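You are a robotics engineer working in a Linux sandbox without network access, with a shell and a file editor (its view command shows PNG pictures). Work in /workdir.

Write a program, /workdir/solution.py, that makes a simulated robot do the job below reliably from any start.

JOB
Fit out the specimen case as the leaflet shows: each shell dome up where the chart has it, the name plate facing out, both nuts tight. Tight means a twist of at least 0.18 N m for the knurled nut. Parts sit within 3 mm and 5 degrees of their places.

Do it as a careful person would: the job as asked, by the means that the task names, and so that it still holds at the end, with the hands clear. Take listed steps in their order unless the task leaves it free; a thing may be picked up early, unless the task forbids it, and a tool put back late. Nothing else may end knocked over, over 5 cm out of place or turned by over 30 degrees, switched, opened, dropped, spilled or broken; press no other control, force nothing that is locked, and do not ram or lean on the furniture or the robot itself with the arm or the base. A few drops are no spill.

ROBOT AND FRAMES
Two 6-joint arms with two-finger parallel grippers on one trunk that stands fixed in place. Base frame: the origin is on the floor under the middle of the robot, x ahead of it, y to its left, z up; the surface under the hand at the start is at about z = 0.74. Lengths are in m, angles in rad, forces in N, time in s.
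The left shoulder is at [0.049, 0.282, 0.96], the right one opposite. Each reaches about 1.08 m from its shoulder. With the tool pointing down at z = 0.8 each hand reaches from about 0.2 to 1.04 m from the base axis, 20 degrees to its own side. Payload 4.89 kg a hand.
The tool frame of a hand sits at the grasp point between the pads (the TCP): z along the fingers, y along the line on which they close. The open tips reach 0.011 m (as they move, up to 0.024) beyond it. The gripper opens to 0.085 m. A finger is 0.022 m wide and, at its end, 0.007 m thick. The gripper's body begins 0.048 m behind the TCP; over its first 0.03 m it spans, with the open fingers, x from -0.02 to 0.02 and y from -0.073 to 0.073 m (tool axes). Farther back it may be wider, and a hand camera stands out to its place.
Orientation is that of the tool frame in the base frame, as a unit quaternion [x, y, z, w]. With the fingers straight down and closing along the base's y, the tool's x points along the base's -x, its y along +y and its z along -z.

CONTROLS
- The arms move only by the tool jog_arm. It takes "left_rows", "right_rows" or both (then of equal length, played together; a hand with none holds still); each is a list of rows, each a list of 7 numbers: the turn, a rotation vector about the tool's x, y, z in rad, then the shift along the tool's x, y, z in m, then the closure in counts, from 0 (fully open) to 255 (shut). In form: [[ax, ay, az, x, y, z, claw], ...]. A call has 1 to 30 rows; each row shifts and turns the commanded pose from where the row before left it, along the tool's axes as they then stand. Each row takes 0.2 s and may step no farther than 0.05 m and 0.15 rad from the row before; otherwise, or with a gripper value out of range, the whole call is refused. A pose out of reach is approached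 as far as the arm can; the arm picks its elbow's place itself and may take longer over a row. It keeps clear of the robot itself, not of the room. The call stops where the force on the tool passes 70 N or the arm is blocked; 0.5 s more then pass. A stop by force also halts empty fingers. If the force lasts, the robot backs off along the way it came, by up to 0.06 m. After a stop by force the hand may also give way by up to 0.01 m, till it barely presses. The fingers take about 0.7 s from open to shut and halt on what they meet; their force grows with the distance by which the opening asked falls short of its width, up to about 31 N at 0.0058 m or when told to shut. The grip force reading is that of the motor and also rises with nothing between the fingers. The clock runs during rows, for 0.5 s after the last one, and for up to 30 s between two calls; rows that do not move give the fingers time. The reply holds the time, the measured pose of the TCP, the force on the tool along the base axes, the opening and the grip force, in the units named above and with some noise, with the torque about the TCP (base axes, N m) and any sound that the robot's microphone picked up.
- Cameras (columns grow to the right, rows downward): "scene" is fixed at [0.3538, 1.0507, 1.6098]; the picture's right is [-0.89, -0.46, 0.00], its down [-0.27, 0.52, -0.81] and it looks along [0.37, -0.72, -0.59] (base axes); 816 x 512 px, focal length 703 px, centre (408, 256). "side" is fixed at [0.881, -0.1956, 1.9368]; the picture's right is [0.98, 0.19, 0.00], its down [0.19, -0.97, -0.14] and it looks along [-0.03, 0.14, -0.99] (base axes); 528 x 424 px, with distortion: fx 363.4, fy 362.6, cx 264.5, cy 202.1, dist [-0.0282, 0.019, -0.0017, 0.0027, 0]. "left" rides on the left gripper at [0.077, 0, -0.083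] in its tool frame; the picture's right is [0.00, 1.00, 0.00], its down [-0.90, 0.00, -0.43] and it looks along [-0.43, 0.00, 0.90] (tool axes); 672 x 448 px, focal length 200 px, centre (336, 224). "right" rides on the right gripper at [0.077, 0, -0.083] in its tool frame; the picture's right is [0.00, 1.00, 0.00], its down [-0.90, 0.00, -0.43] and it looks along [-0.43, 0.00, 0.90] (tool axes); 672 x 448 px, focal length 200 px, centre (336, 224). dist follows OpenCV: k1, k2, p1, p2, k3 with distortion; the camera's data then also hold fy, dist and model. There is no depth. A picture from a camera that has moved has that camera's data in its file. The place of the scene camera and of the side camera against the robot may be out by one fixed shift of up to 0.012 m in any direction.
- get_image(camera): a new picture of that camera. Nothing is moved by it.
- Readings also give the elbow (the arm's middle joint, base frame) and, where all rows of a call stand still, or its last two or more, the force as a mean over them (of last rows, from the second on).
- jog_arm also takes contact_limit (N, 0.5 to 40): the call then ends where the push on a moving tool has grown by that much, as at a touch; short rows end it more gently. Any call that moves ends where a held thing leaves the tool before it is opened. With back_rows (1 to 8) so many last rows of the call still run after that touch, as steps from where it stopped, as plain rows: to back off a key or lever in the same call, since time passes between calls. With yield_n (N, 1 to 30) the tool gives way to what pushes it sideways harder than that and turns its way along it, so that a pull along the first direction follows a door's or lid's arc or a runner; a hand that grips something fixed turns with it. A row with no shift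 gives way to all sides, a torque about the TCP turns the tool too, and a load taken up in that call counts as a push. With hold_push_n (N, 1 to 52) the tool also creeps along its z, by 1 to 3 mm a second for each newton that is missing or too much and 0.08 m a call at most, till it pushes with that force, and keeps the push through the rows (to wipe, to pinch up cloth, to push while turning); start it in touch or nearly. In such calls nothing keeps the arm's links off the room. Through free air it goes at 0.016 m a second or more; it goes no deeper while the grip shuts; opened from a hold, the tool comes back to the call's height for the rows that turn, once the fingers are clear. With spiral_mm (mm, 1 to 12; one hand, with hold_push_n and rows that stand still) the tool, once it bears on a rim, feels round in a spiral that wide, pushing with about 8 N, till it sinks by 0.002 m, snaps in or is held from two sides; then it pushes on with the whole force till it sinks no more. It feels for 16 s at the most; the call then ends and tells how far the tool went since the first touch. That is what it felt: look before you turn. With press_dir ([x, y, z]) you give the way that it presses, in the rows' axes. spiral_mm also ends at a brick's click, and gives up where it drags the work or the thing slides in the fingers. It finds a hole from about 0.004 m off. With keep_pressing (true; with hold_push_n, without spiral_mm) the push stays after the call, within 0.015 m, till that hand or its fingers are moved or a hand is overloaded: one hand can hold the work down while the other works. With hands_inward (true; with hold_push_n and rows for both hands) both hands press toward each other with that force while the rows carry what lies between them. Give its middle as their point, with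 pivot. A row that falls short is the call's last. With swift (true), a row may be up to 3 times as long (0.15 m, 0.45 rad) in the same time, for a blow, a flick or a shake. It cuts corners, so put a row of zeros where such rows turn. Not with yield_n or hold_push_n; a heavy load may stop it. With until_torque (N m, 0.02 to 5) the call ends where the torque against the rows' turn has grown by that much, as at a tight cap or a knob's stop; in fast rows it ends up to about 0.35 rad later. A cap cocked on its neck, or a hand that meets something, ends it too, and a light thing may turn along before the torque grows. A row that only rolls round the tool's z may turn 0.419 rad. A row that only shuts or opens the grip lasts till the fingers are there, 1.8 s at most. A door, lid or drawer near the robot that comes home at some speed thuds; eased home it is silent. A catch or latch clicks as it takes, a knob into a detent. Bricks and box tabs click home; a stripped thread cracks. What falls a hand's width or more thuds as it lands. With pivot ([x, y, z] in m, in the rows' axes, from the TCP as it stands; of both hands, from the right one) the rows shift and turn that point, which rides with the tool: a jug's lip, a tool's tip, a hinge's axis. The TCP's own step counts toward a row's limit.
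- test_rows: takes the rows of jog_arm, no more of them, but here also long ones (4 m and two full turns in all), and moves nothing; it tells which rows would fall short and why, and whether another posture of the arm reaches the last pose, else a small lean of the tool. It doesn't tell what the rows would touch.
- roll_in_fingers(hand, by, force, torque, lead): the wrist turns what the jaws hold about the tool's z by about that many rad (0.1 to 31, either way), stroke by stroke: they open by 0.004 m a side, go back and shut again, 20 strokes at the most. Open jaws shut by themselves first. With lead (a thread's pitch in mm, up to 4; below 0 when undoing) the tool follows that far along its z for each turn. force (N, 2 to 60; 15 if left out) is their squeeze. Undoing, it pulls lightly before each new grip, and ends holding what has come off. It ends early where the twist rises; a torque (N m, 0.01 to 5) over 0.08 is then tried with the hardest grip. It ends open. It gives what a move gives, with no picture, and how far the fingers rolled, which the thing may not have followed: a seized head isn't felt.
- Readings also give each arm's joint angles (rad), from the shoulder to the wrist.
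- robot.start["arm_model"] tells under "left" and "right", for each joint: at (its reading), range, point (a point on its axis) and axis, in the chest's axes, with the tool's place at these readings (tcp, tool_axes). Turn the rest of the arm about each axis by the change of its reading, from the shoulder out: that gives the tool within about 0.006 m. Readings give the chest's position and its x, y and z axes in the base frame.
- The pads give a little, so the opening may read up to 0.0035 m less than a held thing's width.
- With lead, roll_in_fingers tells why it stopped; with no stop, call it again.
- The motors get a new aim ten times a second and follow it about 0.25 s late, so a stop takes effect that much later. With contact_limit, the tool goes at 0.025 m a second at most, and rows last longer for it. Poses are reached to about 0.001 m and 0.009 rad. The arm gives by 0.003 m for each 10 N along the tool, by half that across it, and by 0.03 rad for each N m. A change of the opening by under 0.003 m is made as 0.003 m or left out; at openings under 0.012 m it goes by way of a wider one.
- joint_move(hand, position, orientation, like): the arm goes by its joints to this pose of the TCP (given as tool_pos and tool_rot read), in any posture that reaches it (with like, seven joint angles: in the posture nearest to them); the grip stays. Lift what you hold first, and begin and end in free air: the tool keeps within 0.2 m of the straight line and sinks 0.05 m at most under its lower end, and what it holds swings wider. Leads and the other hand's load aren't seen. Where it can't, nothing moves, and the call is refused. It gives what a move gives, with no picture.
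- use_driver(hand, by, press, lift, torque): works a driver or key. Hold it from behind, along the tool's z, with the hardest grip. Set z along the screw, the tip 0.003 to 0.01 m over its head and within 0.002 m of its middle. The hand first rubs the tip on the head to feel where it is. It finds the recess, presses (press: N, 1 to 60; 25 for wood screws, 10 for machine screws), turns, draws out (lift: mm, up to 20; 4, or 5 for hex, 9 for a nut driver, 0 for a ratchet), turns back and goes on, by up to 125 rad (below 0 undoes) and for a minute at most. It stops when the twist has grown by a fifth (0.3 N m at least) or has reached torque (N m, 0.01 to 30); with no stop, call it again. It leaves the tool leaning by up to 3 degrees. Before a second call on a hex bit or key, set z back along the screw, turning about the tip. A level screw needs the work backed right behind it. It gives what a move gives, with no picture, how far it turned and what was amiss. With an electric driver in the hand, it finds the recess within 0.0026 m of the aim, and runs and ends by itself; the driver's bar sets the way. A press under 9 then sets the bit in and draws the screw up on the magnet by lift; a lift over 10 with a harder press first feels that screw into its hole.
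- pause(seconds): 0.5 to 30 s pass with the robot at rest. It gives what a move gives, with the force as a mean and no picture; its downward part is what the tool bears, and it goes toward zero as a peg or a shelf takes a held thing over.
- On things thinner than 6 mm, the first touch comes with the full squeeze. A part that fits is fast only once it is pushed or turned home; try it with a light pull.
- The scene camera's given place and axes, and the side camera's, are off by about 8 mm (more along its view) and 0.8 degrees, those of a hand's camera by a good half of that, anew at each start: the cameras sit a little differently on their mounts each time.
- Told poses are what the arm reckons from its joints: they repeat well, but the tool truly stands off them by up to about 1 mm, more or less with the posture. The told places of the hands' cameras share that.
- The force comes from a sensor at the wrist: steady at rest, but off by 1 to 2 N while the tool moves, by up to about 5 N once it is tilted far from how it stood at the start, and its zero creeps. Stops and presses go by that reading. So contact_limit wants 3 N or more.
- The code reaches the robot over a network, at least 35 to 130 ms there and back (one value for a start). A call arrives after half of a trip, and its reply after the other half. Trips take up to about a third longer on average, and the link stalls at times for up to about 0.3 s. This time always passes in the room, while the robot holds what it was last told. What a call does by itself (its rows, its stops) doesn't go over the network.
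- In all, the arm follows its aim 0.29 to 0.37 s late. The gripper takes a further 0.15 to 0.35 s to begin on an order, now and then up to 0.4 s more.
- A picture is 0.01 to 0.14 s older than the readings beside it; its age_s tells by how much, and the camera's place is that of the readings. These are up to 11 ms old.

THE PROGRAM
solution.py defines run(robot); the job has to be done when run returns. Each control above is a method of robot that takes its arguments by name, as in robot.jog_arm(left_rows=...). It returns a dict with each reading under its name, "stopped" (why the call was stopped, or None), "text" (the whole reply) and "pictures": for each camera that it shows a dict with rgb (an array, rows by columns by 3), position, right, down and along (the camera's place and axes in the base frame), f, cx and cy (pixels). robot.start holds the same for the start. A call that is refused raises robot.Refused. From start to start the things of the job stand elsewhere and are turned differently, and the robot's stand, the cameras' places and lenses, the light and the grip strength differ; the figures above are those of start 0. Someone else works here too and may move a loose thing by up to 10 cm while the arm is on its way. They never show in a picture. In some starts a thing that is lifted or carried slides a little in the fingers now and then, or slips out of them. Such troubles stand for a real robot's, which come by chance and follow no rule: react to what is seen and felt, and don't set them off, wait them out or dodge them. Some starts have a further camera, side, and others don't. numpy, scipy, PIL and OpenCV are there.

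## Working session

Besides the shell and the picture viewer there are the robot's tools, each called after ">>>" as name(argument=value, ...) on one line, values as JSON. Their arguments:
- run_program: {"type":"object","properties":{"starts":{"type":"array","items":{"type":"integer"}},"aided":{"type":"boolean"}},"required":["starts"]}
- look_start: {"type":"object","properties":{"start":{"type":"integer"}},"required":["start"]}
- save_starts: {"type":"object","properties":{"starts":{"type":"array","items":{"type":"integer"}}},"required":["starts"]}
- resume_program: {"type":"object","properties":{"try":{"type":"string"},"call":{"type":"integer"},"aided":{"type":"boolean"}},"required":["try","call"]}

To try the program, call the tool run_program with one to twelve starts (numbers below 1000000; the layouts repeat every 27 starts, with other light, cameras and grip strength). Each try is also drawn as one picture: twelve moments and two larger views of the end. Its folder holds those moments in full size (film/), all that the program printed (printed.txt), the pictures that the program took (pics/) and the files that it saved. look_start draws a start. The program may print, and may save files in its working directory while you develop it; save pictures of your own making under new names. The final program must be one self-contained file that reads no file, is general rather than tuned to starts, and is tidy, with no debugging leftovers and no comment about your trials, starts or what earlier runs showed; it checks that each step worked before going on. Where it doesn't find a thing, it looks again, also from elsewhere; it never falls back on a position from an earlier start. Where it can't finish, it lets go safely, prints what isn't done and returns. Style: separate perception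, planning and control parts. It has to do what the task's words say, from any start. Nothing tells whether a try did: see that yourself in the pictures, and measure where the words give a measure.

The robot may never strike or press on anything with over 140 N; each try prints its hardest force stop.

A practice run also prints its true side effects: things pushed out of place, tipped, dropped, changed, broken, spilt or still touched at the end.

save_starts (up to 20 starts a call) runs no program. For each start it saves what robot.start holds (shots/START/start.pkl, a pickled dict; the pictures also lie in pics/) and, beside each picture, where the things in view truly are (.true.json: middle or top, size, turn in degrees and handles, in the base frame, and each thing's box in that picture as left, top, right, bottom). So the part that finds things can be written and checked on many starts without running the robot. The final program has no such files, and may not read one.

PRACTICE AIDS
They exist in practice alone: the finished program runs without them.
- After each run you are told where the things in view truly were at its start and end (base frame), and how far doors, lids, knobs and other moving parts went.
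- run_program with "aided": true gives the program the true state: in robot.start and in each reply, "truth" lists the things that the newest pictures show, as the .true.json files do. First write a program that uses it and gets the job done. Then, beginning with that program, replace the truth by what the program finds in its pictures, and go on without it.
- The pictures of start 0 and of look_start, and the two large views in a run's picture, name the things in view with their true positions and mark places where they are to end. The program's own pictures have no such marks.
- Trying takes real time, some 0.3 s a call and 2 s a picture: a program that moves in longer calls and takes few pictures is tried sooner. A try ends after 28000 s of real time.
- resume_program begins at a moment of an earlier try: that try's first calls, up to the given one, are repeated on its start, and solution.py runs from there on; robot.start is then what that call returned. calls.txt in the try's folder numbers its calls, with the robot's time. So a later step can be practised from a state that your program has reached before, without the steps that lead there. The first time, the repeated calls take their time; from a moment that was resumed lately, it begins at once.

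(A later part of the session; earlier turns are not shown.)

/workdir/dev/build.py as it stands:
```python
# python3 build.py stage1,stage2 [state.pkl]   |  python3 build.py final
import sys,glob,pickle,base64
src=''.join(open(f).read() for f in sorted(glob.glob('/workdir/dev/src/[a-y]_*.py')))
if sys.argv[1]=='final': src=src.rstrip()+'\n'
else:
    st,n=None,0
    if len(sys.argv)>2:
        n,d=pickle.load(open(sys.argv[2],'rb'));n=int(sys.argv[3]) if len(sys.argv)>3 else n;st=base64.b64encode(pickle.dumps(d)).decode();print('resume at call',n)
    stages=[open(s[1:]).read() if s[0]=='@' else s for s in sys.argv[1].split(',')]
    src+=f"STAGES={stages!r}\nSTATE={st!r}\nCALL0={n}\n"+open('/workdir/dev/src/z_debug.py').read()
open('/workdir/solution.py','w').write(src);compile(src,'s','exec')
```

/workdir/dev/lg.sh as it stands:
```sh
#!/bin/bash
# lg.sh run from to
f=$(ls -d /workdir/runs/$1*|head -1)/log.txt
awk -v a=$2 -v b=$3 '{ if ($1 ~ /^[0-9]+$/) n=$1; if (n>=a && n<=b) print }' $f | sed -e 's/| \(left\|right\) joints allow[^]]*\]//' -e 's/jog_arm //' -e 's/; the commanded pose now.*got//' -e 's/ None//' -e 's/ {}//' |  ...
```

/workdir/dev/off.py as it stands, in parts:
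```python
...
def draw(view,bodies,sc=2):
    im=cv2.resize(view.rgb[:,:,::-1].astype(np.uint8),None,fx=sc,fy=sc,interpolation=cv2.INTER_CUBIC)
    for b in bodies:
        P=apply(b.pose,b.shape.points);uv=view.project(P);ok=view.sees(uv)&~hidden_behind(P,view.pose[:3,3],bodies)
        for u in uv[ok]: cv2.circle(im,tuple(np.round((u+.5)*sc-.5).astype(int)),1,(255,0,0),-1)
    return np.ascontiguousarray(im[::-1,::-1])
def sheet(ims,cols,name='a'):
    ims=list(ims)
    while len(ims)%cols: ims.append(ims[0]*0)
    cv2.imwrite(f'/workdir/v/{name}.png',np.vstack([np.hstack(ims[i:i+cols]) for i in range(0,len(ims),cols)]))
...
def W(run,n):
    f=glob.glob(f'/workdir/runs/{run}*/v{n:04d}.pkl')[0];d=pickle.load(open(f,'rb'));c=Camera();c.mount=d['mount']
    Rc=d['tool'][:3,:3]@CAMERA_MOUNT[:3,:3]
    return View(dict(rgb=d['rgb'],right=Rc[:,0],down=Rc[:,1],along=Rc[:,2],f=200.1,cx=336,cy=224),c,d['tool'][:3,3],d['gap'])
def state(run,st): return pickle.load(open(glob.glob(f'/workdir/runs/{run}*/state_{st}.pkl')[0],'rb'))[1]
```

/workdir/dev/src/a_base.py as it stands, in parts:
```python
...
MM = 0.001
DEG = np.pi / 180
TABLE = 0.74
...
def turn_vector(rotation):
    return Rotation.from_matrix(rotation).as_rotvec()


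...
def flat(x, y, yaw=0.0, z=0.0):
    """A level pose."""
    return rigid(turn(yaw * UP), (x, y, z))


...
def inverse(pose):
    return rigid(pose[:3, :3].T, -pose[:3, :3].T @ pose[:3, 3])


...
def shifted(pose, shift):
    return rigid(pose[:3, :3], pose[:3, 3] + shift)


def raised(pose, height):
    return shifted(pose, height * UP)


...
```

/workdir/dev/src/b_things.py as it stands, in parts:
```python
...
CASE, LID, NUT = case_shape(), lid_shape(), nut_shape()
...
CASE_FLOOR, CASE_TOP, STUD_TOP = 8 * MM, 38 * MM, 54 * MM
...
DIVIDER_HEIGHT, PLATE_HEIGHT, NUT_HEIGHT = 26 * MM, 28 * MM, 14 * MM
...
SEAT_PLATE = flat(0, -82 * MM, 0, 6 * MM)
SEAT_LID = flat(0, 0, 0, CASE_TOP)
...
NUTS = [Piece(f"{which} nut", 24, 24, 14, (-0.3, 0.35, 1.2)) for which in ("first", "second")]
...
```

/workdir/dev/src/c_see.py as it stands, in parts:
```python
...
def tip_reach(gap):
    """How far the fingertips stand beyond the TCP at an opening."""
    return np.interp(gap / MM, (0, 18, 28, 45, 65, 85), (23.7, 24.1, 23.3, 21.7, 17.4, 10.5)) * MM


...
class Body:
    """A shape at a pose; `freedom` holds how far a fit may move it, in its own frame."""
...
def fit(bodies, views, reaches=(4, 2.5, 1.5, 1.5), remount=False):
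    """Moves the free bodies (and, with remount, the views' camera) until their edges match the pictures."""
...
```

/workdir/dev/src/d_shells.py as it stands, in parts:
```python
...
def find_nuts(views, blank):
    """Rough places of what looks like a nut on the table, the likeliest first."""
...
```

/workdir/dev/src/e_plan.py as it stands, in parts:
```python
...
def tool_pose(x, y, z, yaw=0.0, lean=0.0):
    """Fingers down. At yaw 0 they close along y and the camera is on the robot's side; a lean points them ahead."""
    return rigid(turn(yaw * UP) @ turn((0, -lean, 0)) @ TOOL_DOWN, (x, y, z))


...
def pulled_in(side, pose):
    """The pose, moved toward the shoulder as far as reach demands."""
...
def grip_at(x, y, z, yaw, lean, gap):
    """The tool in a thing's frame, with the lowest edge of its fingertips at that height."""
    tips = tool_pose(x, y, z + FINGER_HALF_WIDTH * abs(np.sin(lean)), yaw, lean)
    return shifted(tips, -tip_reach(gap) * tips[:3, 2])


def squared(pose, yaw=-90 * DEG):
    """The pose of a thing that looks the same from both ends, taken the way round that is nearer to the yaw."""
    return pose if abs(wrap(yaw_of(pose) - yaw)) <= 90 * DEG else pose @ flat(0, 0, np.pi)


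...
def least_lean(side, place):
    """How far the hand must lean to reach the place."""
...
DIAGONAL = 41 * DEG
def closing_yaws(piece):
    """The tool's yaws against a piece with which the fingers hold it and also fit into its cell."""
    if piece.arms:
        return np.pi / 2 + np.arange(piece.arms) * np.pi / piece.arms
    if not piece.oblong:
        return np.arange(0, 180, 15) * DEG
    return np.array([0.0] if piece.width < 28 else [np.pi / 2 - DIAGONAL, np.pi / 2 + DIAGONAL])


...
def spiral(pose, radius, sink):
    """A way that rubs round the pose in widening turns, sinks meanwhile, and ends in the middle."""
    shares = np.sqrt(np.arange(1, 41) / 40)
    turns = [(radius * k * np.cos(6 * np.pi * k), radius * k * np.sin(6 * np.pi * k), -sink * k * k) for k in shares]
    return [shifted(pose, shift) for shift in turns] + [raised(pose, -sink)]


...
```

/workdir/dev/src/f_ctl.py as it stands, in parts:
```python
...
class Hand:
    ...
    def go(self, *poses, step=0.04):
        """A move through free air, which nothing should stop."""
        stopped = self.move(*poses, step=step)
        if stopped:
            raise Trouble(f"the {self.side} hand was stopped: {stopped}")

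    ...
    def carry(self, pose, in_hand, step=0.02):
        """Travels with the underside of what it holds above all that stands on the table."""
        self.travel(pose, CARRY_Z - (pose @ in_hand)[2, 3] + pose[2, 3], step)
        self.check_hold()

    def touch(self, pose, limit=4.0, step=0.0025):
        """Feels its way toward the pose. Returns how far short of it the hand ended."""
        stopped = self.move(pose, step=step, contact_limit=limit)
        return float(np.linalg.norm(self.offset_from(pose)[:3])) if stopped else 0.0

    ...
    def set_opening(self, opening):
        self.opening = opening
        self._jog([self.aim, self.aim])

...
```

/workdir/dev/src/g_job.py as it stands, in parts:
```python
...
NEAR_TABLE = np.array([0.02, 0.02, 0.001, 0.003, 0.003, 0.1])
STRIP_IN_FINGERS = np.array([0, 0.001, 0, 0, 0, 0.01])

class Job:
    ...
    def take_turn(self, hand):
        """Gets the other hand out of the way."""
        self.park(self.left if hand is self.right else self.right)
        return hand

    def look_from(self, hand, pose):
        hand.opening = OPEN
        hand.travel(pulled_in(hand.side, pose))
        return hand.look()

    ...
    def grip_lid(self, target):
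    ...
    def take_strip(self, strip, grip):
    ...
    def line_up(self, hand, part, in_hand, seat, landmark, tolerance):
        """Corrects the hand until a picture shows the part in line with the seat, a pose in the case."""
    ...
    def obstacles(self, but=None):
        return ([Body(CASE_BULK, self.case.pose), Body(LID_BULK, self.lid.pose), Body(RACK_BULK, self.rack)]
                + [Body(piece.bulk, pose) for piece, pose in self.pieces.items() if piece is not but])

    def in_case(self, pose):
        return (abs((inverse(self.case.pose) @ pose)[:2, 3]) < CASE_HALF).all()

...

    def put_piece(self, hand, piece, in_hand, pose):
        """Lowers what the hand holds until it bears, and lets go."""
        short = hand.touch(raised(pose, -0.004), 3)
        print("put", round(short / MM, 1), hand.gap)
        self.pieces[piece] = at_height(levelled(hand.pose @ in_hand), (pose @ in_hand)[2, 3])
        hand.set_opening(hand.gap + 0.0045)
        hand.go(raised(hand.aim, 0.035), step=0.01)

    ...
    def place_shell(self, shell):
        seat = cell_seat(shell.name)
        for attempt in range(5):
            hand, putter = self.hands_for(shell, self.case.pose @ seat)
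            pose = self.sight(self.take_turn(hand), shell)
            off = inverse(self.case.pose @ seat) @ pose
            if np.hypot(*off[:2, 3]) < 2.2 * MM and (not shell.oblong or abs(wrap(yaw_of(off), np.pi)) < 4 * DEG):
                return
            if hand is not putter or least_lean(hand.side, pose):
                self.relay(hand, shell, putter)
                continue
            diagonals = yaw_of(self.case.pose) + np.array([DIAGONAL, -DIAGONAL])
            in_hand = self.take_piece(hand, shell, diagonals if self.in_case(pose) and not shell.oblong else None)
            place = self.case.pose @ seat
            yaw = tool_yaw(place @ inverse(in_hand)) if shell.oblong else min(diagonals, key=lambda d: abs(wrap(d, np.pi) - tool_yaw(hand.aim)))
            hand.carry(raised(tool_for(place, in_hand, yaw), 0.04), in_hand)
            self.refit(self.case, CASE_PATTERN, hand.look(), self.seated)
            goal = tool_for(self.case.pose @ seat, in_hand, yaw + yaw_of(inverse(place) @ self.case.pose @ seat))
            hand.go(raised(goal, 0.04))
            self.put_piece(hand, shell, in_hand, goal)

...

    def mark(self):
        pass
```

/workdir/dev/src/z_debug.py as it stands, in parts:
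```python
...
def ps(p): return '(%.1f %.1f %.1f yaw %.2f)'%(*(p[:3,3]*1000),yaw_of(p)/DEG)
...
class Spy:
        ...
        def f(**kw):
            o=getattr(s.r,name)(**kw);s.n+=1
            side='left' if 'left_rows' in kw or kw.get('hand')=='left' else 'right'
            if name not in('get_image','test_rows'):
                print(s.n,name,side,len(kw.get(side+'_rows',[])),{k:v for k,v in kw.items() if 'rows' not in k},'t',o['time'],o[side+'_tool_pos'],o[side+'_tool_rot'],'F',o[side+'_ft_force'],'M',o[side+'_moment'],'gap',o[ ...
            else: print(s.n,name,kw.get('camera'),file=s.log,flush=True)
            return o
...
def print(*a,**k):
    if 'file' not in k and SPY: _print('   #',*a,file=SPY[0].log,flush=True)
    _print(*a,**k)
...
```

```bash
cd /workdir/dev
python3 - <<'EOF'
p='src/e_plan.py';s=open(p).read()
s=s.replace('''    """The tool's yaws against a piece with which the fingers hold it and also fit into its cell."""''','''    """The tool's yaws against a piece with which the fingers hold it firmly."""''')
s=s.replace('''    if not piece.oblong:
        return np.arange(0, 180, 15) * DEG
    return np.array([0.0] if piece.width < 28 else [np.pi / 2 - DIAGONAL, np.pi / 2 + DIAGONAL])
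''','''    return np.arange(0, 1 if piece.oblong else 180, 15) * DEG


def release_height(shell):
    """Where the open fingers would be too wide for the cell, only their thin ends go into it."""
    return DIVIDER_HEIGHT - 5.5 * MM if shell.oblong and shell.width > 31 else 0.0
''')
open(p,'w').write(s)
p='src/g_job.py';s=open(p).read()
s=s.replace('''    def put_piece(self, hand, piece, in_hand, pose):
        """Lowers what the hand holds until it bears, and lets go."""
        short = hand.touch(raised(pose, -0.004), 3)
''','''    def put_piece(self, hand, piece, in_hand, pose, height=0.0):
        """Lowers what the hand holds until it bears, or to that height, and lets go."""
        short = hand.touch(raised(pose, height or -0.004), 3)
''').replace("self.put_piece(hand, shell, in_hand, goal)","self.put_piece(hand, shell, in_hand, goal, release_height(shell))")
s=s.replace('''            if hand is not putter or least_lean(hand.side, pose):
''','''            if self.in_case(pose):
                return
            if hand is not putter or least_lean(hand.side, pose):
''')
s=s.replace('''    def mark(self):''','''    # ---- Name plate, lid and nuts

    def fit_plate(self):
        hand, plate = self.take_turn(self.right), self.in_rack[0]
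        in_hand = self.take_strip(plate, grip_at(0, 0, PLATE_HEIGHT - 7 * MM, 0, 0, 4 * MM))
        outside = SEAT_PLATE @ flat(0, -3 * MM)
        hand.carry(raised(self.case.pose @ outside @ inverse(in_hand), 0.038), in_hand)
        plate.freedom = PLATE_IN_FINGERS
        in_hand = self.line_up(hand, plate, in_hand, outside, None, 0.7 * MM)
        seat = self.case.pose @ SEAT_PLATE
        print("lower", hand.touch(raised(hand.aim, -0.015), 3))
        hand.go(shifted(hand.aim, seat[:3, 1] * 3.7 * MM), step=0.002)
        print("lower", hand.touch(raised(hand.aim, -0.006), 3, 0.001))
        hand.go(*[shifted(hand.aim, seat[:3, :3] @ (x * MM, 0, -z * MM)) for x, z in ((2.5, 0.7), (-2.5, 1.5), (0, 2))], step=0.0008)
        print("lower", hand.touch(raised(hand.aim, -0.008), 3, 0.001))
        print("plate", ps(inverse(seat) @ hand.pose @ in_hand), "tips", hand.pose[2, 3] - TABLE - tip_reach(0))
        hand.go(raised(hand.aim, 0.001))
        hand.set_opening(0.015)
        probe = seat @ grip_at(0, 8 * MM, PLATE_HEIGHT, 0, 0, 0.015)
        hand.go(raised(hand.aim, 0.018), raised(probe, 0.022))
        print("probe", hand.touch(raised(probe, -0.004), 3))
        hand.go(raised(hand.aim, 0.04))

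    def fit_lid(self):
        hand = self.take_turn(self.right)
        seat = inverse(self.case.pose) @ squared(self.case.pose @ SEAT_LID)
        in_hand = inverse(self.grip_lid(self.case.pose @ seat))
        hand.go(pulled_in("right", raised(hand.aim, 0.02)), step=0.01)
        hand.carry(raised(self.case.pose @ seat @ inverse(in_hand), STUD_TOP - CASE_TOP + 0.006), in_hand)
        self.lid.freedom = LID_IN_FINGERS
        in_hand = self.line_up(hand, self.lid, in_hand, seat, None, 0.7 * MM)
        print("lid", np.round(turn_vector(self.lid.pose[:3, :3]), 4))
        print("lower", hand.touch(raised(hand.aim, -0.0075), 3, 0.001))
        hand.go(*spiral(hand.aim, 2.2 * MM, 2 * MM))
        print("lower", hand.touch(raised(hand.aim, -0.02), 8))
        print("lid", ps(inverse(self.case.pose @ seat) @ hand.pose @ in_hand))
        hand.set_opening(0.04)
        hand.go(raised(hand.aim, 0.03))
        self.lid.pose = self.case.pose @ seat

    def survey_nuts(self):
        hand = self.take_turn(self.right)
        y = self.rack[1, 3]
        views = [self.look_from(hand, tool_pose(x, y + dy, z)) for x, dy, z in ((0.74, -0.1, 0.93), (0.88, -0.28, 0.95), (0.74, -0.3, 0.93))]
        for nut, pose in zip(NUTS, find_nuts(views, self.obstacles())):
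            print(nut.name, ps(pose))
            self.pieces[nut] = pose

    def mark(self):''')
s=s.replace("STRIP_IN_FINGERS =","PLATE_IN_FINGERS = np.array([0.003, 0.001, 0.002, 0, 0.02, 0.01])\nLID_IN_FINGERS = np.array([0.003, 0.003, 0.003, 0.03, 0.02, 0.03])\nSTRIP_IN_FINGERS =")
open(p,'w').write(s)
EOF
python3 build.py survey_shells,place_shells,fit_plate,fit_lid,survey_nuts ../runs/020_start0/state_fit_shorts.pkl
```

```text
resume at call 162
```

>>> resume_program(try="020_start0", call=162)

```text
start 0: the program ran to its end; ended at 667 s after 213 calls; force stops 0; side effects: none; picture: runs/023_start0/film.png
truly, at the start (base frame, m): specimen case middle [0.901, -0.05, 0.767], turned -90.0 degrees; long divider middle [0.812, -0.284, 0.761], turned -5.0 degrees; short divider middle [0.922, -0.4, 0.761], turned -95.0 degrees; short divider middle [0.88, -0.396, 0.761], turned -95.0 degrees; short divider middle [0.838, -0.392, 0.761], turned -95.0 degrees; short divider middle [0.796, -0.388, 0.761], turned -95.0 degrees; name plate middle [0.733, -0.382, 0.762], turned -95.0 degrees; fan scallop middle [0.645, 0.409, 0.746], turned -157.0 degrees; young paua middle [0.854, 0.272, 0.747], turned -160.0 degrees; rock mussel middle [0.808, 0.39, 0.747], turned 52.0 degrees; ribbed cockle middle [0.879, 0.18, 0.748], turned 41.0 degrees; sea urchin middle [0.781, 0.246, 0.75], turned 57.0 degrees; spotted cowrie middle [0.654, 0.238, 0.75], turned 173.0 degrees; turban snail middle [0.712, 0.423, 0.752], turned 104.0 degrees; violet snail middle [0.688, 0.299, 0.75], turned -143.0 degrees; cushion star middle [0.914, 0.395, 0.746], turned 99.0 degrees
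truly, at the end (base frame, m): specimen case middle [0.68, -0.02, 0.767], turned -94.0 degrees; long divider middle [0.684, -0.02, 0.761], turned 86.0 degrees; short divider middle [0.676, -0.117, 0.761], turned -5.0 degrees; short divider middle [0.681, -0.053, 0.761], turned -5.0 degrees; short divider middle [0.686, 0.012, 0.761], turned -5.0 degrees; short divider middle [0.691, 0.077, 0.761], turned -4.0 degrees; name plate middle [0.602, -0.014, 0.762], turned -94.0 degrees; fan scallop middle [0.73, 0.106, 0.754], turned -113.0 degrees; young paua middle [0.723, 0.037, 0.755], turned 172.0 degrees; rock mussel middle [0.719, -0.024, 0.755], turned 85.0 degrees; ribbed cockle middle [0.715, -0.088, 0.756], turned 86.0 degrees; sea urchin middle [0.709, -0.151, 0.758], turned 102.0 degrees; spotted cowrie middle [0.657, 0.113, 0.757], turned 172.0 degrees; turban snail middle [0.653, 0.047, 0.76], turned 154.0 degrees; violet snail middle [0.647, -0.019, 0.758], turned 178.0 degrees; cushion star middle [0.643, -0.081, 0.754], turned 135.0 degrees
740.0 yaw 21.00) 1.21 in case (-306.3 149.4 0.0 yaw 115.34)
take young paua width 34.0 short 4.7 yaw 21
gap 0.0335
put 0.0 0.032
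sight young paua (722.7 35.4 748.0 yaw 171.00) 1.13 in case (-60.2 35.5 8.0 yaw -94.62)
sight turban snail (713.8 422.6 740.0 yaw 0.00) 0.8 in case (-445.6 -3.0 0.0 yaw 94.38)
take turban snail width 32.0 short 4.5 yaw 0
gap 0.0312
put 6.2 0.03
sight turban snail (651.4 43.0 748.0 yaw 0.00) 0.45 in case (-62.8 -36.4 8.0 yaw 94.32)
sight fan scallop (645.1 409.3 740.0 yaw 0.00) 0.79 in case (-427.6 -70.3 0.0 yaw 94.32)
take fan scallop width 36.0 short 4.7 yaw 0
gap 0.0375
put 4.0 0.0375
sight fan scallop (728.6 103.9 748.0 yaw 0.00) 0.59 in case (-129.3 35.9 8.0 yaw 94.40)
sight spotted cowrie (655.1 237.8 740.0 yaw 177.50) 0.81 in case (-257.2 -47.6 0.0 yaw -88.10)
take spotted cowrie width 27.0 short 4.6 yaw -2
gap 0.0265
put 4.2 0.0265
sight spotted cowrie (657.0 110.7 748.0 yaw 168.00) 0.66 in case (-130.2 -36.1 8.0 yaw -97.68)
DONE place_shells call 320 case (683.2 -21.9 740.0 yaw -94.32)
rack fit (732.1 -382.4 748.0 yaw -95.70) 0.7916666666666666
case (682.8 -23.0 740.0 yaw -94.39) 0.88 part (0.3 4.2 34.8 yaw -0.25) 0.83 12 grip (-1.9 -0.5 48.8 yaw 179.89)
case (682.7 -23.0 740.0 yaw -94.39) 0.88 part (0.2 1.0 34.7 yaw -0.28) 0.83 12 grip (-2.4 -0.6 49.6 yaw 179.92)
case (682.8 -23.2 740.0 yaw -94.43) 0.94 part (-1.0 0.3 34.3 yaw -0.27) 1.0 12 grip (-2.4 -0.5 49.6 yaw 179.94)
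case (682.7 -23.2 740.0 yaw -94.44) 0.94 part (-0.8 0.3 33.8 yaw -0.31) 0.83 12 grip (-2.7 -0.4 50.1 yaw -180.00)
lower 0.0
lower 0.0020592658783348543
lower 0.00047184783450087006
plate (-0.4 0.8 5.5 yaw -0.34) tips 0.03789999999999999
probe 0.006002164067179837
DONE fit_plate call 346 case (682.7 -23.2 740.0 yaw -94.44)
case (682.6 -21.4 740.0 yaw -94.59) 0.84 part (-0.4 -2.0 22.1 yaw 0.30) 0.47 207 grip (2.0 1.5 31.2 yaw -90.53)
case (682.7 -21.6 740.0 yaw -94.56) 0.86 part (0.5 -1.2 22.0 yaw 0.09) 0.63 209 grip (1.3 2.4 31.1 yaw -90.83)
case (682.6 -21.6 740.0 yaw -94.58) 0.87 part (0.0 -0.8 22.1 yaw -0.00) 0.62 208 grip (1.1 3.2 30.8 yaw -90.71)
case (682.4 -21.3 740.0 yaw -94.57) 0.84 part (1.3 -0.6 23.2 yaw 0.03) 0.63 206 grip (-0.6 3.5 29.8 yaw -90.75)
lid [-0.0104 -0.0095 -1.6501]
lower 0.0
lower 0.017101635359926294
lid (0.0 -0.1 11.2 yaw 0.04)
DONE fit_lid call 369 case (682.4 -21.3 740.0 yaw -94.57)
first nut (652.0 -356.5 740.0 yaw 0.00)
second nut (832.0 -562.0 740.0 yaw 0.00)
DONE survey_nuts call 375 case (682.4 -21.3 740.0 yaw -94.57)
```

```bash
cd /workdir/dev; ./lg.sh 023 346 372 180; cat > t10.py <<'EOF'
exec(open('off.py').read())
ns=sorted(int(f[-8:-4]) for f in glob.glob('/workdir/runs/023*/v*.pkl'));print(ns[-14:])
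v=W('023',ns[-4]);cp=state('023','fit_lid')['case'][2]
l=Body(LID,v.tool@inverse(grip_at(0,0,7*MM,90*DEG,0,22*MM)),np.array([0.003, 0.003, 0.003, 0.03, 0.02, 0.03]))
c=Body(CASE,cp,NEAR_TABLE)
fit([l],[v],(6,4,2.5,1.5,1.5));print(ps(inverse(l.pose)@v.tool),l.support,turn_vector(l.pose[:3,:3]))
sheet([draw(v,[l])],1)
EOF
python3 t10.py
```

```text
346 right 2 t 623.1 [0.6091, -0.0172, 0.8396] [0.736, 0.677, 0.0, 0.0] F [0.3, 0.6, -0.2] M [-0.07, 0.05, -0.02] gap 0.0147 0.0 
   # DONE fit_plate call 346 case (682.7 -23.2 740.0 yaw -94.44)
347 right 14 t 627.3 [0.8945, -0.0767, 0.8463] [0.004, 1.0, 0.0, -0.002] F [0.2, 0.1, 0.0] M [-0.01, 0.04, 0.0] gap 0.0848 0.0 
348 get_image right
349 right 3 t 629.2 [0.88, -0.0496, 0.7963] [0.001, 1.0, 0.001, -0.002] F [0.1, 0.4, 0.3] M [-0.04, 0.02, 0.01] gap 0.0395 0.1 
350 right 1 t 630.1 [0.8802, -0.0501, 0.796] [0.001, 1.0, 0.001, -0.001] F [-0.1, 0.4, 0.8] M [-0.05, -0.02, 0.01] gap 0.0395 0.1 
351 right 3 t 631.3 [0.8797, -0.0494, 0.7956] [0.001, 1.0, 0.001, -0.001] F [-0.2, -0.4, 0.3] M [0.06, -0.04, -0.01] gap 0.0395 0.1 
352 right 11 {'contact_limit': 4.0} t 634.1 [0.8792, -0.0495, 0.7708] [0.001, 1.0, 0.001, -0.001] F [0.4, -0.5, 0.8] M [0.07, 0.04, 0.0] gap 0.0395 0.1 
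353 right 1 t 635.4 [0.8792, -0.0495, 0.7709] [0.001, 1.0, 0.002, -0.001] F [-0.3, 0.0, 1.7] M [0.11, 0.1, -0.09] gap 0.0227 30.9 
354 right 3 t 636.6 [0.8794, -0.0496, 0.7901] [0.001, 1.0, 0.001, -0.002] F [-0.1, 0.4, -3.5] M [-0.05, -0.01, -0.02] gap 0.0227 30.9 
355 right 14 t 640.1 [0.682, -0.0225, 0.8313] [0.043, 0.999, 0.001, -0.002] F [0.3, -0.3, -3.7] M [0.05, 0.04, 0.0] gap 0.0227 30.7 
356 get_image right
   # case (682.6 -21.4 740.0 yaw -94.59) 0.84 part (-0.4 -2.0 22.1 yaw 0.30) 0.47 207 grip (2.0 1.5 31.2 yaw -90.53)
357 right 1 t 641.0 [0.6836, -0.023, 0.8312] [0.047, 0.999, 0.001, -0.002] F [0.1, -0.2, -3.1] M [0.04, 0.02, 0.0] gap 0.0227 31.1 
358 get_image right
   # case (682.7 -21.6 740.0 yaw -94.56) 0.86 part (0.5 -1.2 22.0 yaw 0.09) 0.63 209 grip (1.3 2.4 31.1 yaw -90.83)
359 right 1 t 642.0 [0.6846, -0.0226, 0.831] [0.046, 0.999, 0.001, -0.002] F [-0.2, 0.6, -2.9] M [-0.09, 0.0, 0.0] gap 0.0227 30.7 
360 get_image right
   # case (682.6 -21.6 740.0 yaw -94.58) 0.87 part (0.0 -0.8 22.1 yaw -0.00) 0.62 208 grip (1.1 3.2 30.8 yaw -90.71)
361 right 1 t 642.9 [0.6853, -0.0219, 0.831] [0.046, 0.999, 0.001, -0.002] F [0.0, 0.3, -2.9] M [-0.04, 0.01, -0.01] gap 0.0227 30.3 
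362 get_image right
   # case (682.4 -21.3 740.0 yaw -94.57) 0.84 part (1.3 -0.6 23.2 yaw 0.03) 0.63 206 grip (-0.6 3.5 29.8 yaw -90.75)
363 right 1 t 643.9 [0.6863, -0.0209, 0.8312] [0.046, 0.999, 0.001, -0.002] F [0.8, -0.3, -2.7] M [0.04, 0.11, -0.01] gap 0.0227 31.0 
   # lid [-0.0104 -0.0095 -1.6501]
364 right 8 {'contact_limit': 3} t 646.1 [0.6862, -0.0208, 0.8246] [0.047, 0.999, -0.004, -0.002] F [-0.3, 0.8, -0.7] M [-0.32, -0.03, -0.01] gap 0.0227 31.1 
   # lower 0.0
365 right 28 t 652.3 [0.6845, -0.0199, 0.8225] [0.048, 0.999, -0.004, -0.001] F [2.0, 0.3, -1.3] M [-0.12, 0.06, -0.1] gap 0.0227 30.3 
366 right 13 t 655.6 [0.6862, -0.0203, 0.8225] [0.046, 0.999, 0.0, -0.002] F [-0.1, 0.6, -2.1] M [-0.15, -0.02, 0.01] gap 0.0227 30.9 
367 right 9 {'contact_limit': 8} t 657.1 [0.686, -0.0204, 0.819] [0.046, 0.999, -0.004, -0.002] F [0.1, 0.9, -0.7] M [-0.36, 0.04, -0.02] gap 0.0232 30.9 stopped in row 5 (right ha
   # lower 0.017101635359926294
   # lid (0.0 -0.1 11.2 yaw 0.04)
368 right 1 t 658.4 [0.6861, -0.0205, 0.8189] [0.046, 0.999, 0.001, -0.002] F [0.1, -0.2, 0.3] M [0.02, 0.01, -0.01] gap 0.04 0.0 
369 right 1 t 659.2 [0.6863, -0.0205, 0.849] [0.046, 0.999, 0.001, -0.002] F [0.2, 0.2, 0.5] M [-0.03, 0.02, -0.03] gap 0.04 0.1 
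   # DONE fit_lid call 369 case (682.4 -21.3 740.0 yaw -94.57)
370 right 12 t 662.8 [0.7394, -0.3863, 0.9284] [0.003, 1.0, 0.004, 0.0] F [0.2, 0.2, 0.2] M [-0.04, 0.03, -0.01] gap 0.0848 0.2 
371 get_image right
372 right 8 t 665.1 [0.8785, -0.5665, 0.9486] [0.003, 1.0, 0.002, 0.0] F [0.4, -0.2, 0.0] M [0.04, 0.06, -0.02] gap 0.0848 0.0 
[320, 323, 329, 331, 333, 335, 348, 356, 358, 360, 362, 371, 373, 375]
(3.8 0.7 32.7 yaw -89.47) 0.29245283018867924 [-0.02023504 -0.00492843 -1.67239472]
```

View /workdir/v/a.png

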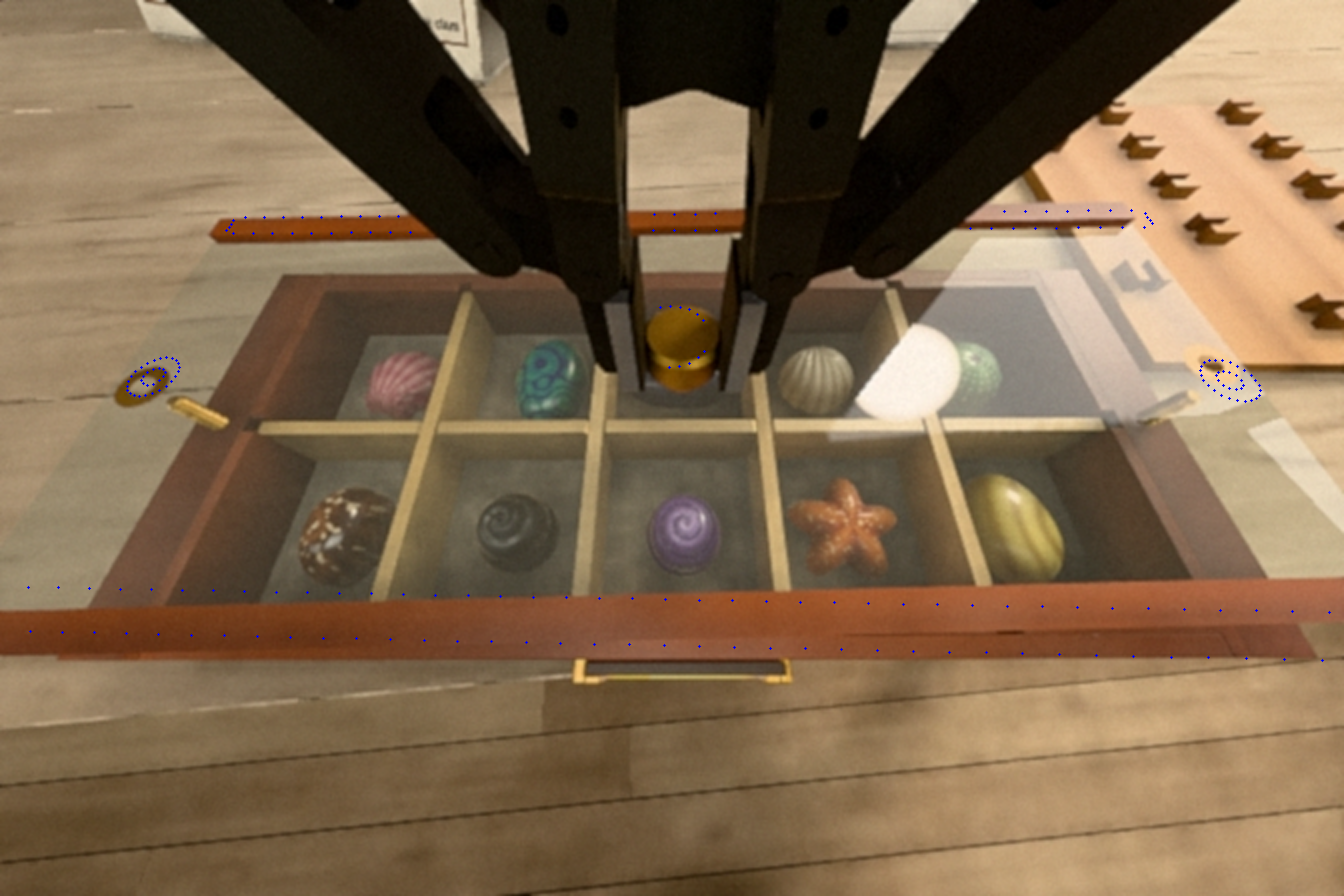

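```bash
cd /workdir; wc -l dev/src/*; cat dev/build.py dev/off.py dev/lg.sh
```

```text
   80 dev/src/a_base.py
  163 dev/src/b_things.py
  360 dev/src/c_see.py
  110 dev/src/d_shells.py
  208 dev/src/e_plan.py
  122 dev/src/f_ctl.py
  386 dev/src/g_job.py
   49 dev/src/z_debug.py
 1478 total
# python3 build.py stage1,stage2 [state.pkl]   |  python3 build.py final
import sys,glob,pickle,base64
src=''.join(open(f).read() for f in sorted(glob.glob('/workdir/dev/src/[a-y]_*.py')))
if sys.argv[1]=='final': src=src.rstrip()+'\n'
else:
    st,n=None,0
    if len(sys.argv)>2:
        n,d=pickle.load(open(sys.argv[2],'rb'));n=int(sys.argv[3]) if len(sys.argv)>3 else n;st=base64.b64encode(pickle.dumps(d)).decode();print('resume at call',n)
    stages=[open(s[1:]).read() if s[0]=='@' else s for s in sys.argv[1].split(',')]
    src+=f"STAGES={stages!r}\nSTATE={st!r}\nCALL0={n}\n"+open('/workdir/dev/src/z_debug.py').read()
open('/workdir/solution.py','w').write(src);compile(src,'s','exec')
# offline helpers
import glob,pickle,json,sys,time,os
for _f in sorted(glob.glob('/workdir/dev/src/[a-y]_*.py')): exec(compile(open(_f).read(),_f,'exec'))
def V(f,cam):
    p=pickle.load(open(f,'rb'));return View(p,cam,p['tp'],p['gap'])
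def truth(s):
    out={}
    for f in glob.glob(f'/workdir/shots/{s}/pics/*.true.json'):
        d=json.load(open(f));d=d if isinstance(d,list) else d.get('things',d)
        for t in d: out[(t['name'],tuple(t['centre']))]=t
    return list(out.values())
def draw(view,bodies,sc=2):
    im=cv2.resize(view.rgb[:,:,::-1].astype(np.uint8),None,fx=sc,fy=sc,interpolation=cv2.INTER_CUBIC)
    for b in bodies:
        P=apply(b.pose,b.shape.points);uv=view.project(P);ok=view.sees(uv)&~hidden_behind(P,view.pose[:3,3],bodies)
        for u in uv[ok]: cv2.circle(im,tuple(np.round((u+.5)*sc-.5).astype(int)),1,(255,0,0),-1)
    return np.ascontiguousarray(im[::-1,::-1])
def sheet(ims,cols,name='a'):
    ims=list(ims)
    while len(ims)%cols: ims.append(ims[0]*0)
    cv2.imwrite(f'/workdir/v/{name}.png',np.vstack([np.hstack(ims[i:i+cols]) for i in range(0,len(ims),cols)]))
def ps(p): return '(%.1f %.1f %.1f yaw %.2f)'%(*(p[:3,3]*1000),yaw_of(p)/DEG)
def ms(c):
    d=inverse(CAMERA_MOUNT)@c.mount;return np.round(np.r_[d[:3,3],turn_vector(d[:3,:3])]*1000,1)
def W(run,n):
    f=glob.glob(f'/workdir/runs/{run}*/v{n:04d}.pkl')[0];d=pickle.load(open(f,'rb'));c=Camera();c.mount=d['mount']
    Rc=d['tool'][:3,:3]@CAMERA_MOUNT[:3,:3]
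    return View(dict(rgb=d['rgb'],right=Rc[:,0],down=Rc[:,1],along=Rc[:,2],f=200.1,cx=336,cy=224),c,d['tool'][:3,3],d['gap'])
def state(run,st): return pickle.load(open(glob.glob(f'/workdir/runs/{run}*/state_{st}.pkl')[0],'rb'))[1]
#!/bin/bash
# lg.sh run from to
f=$(ls -d /workdir/runs/$1*|head -1)/log.txt
awk -v a=$2 -v b=$3 '{ if ($1 ~ /^[0-9]+$/) n=$1; if (n>=a && n<=b) print }' $f | sed -e 's/| \(left\|right\) joints allow[^]]*\]//' -e 's/jog_arm //' -e 's/; the commanded pose now.*got//' -e 's/ None//' -e 's/ {}//' | cut -c1-${4:-230}
```

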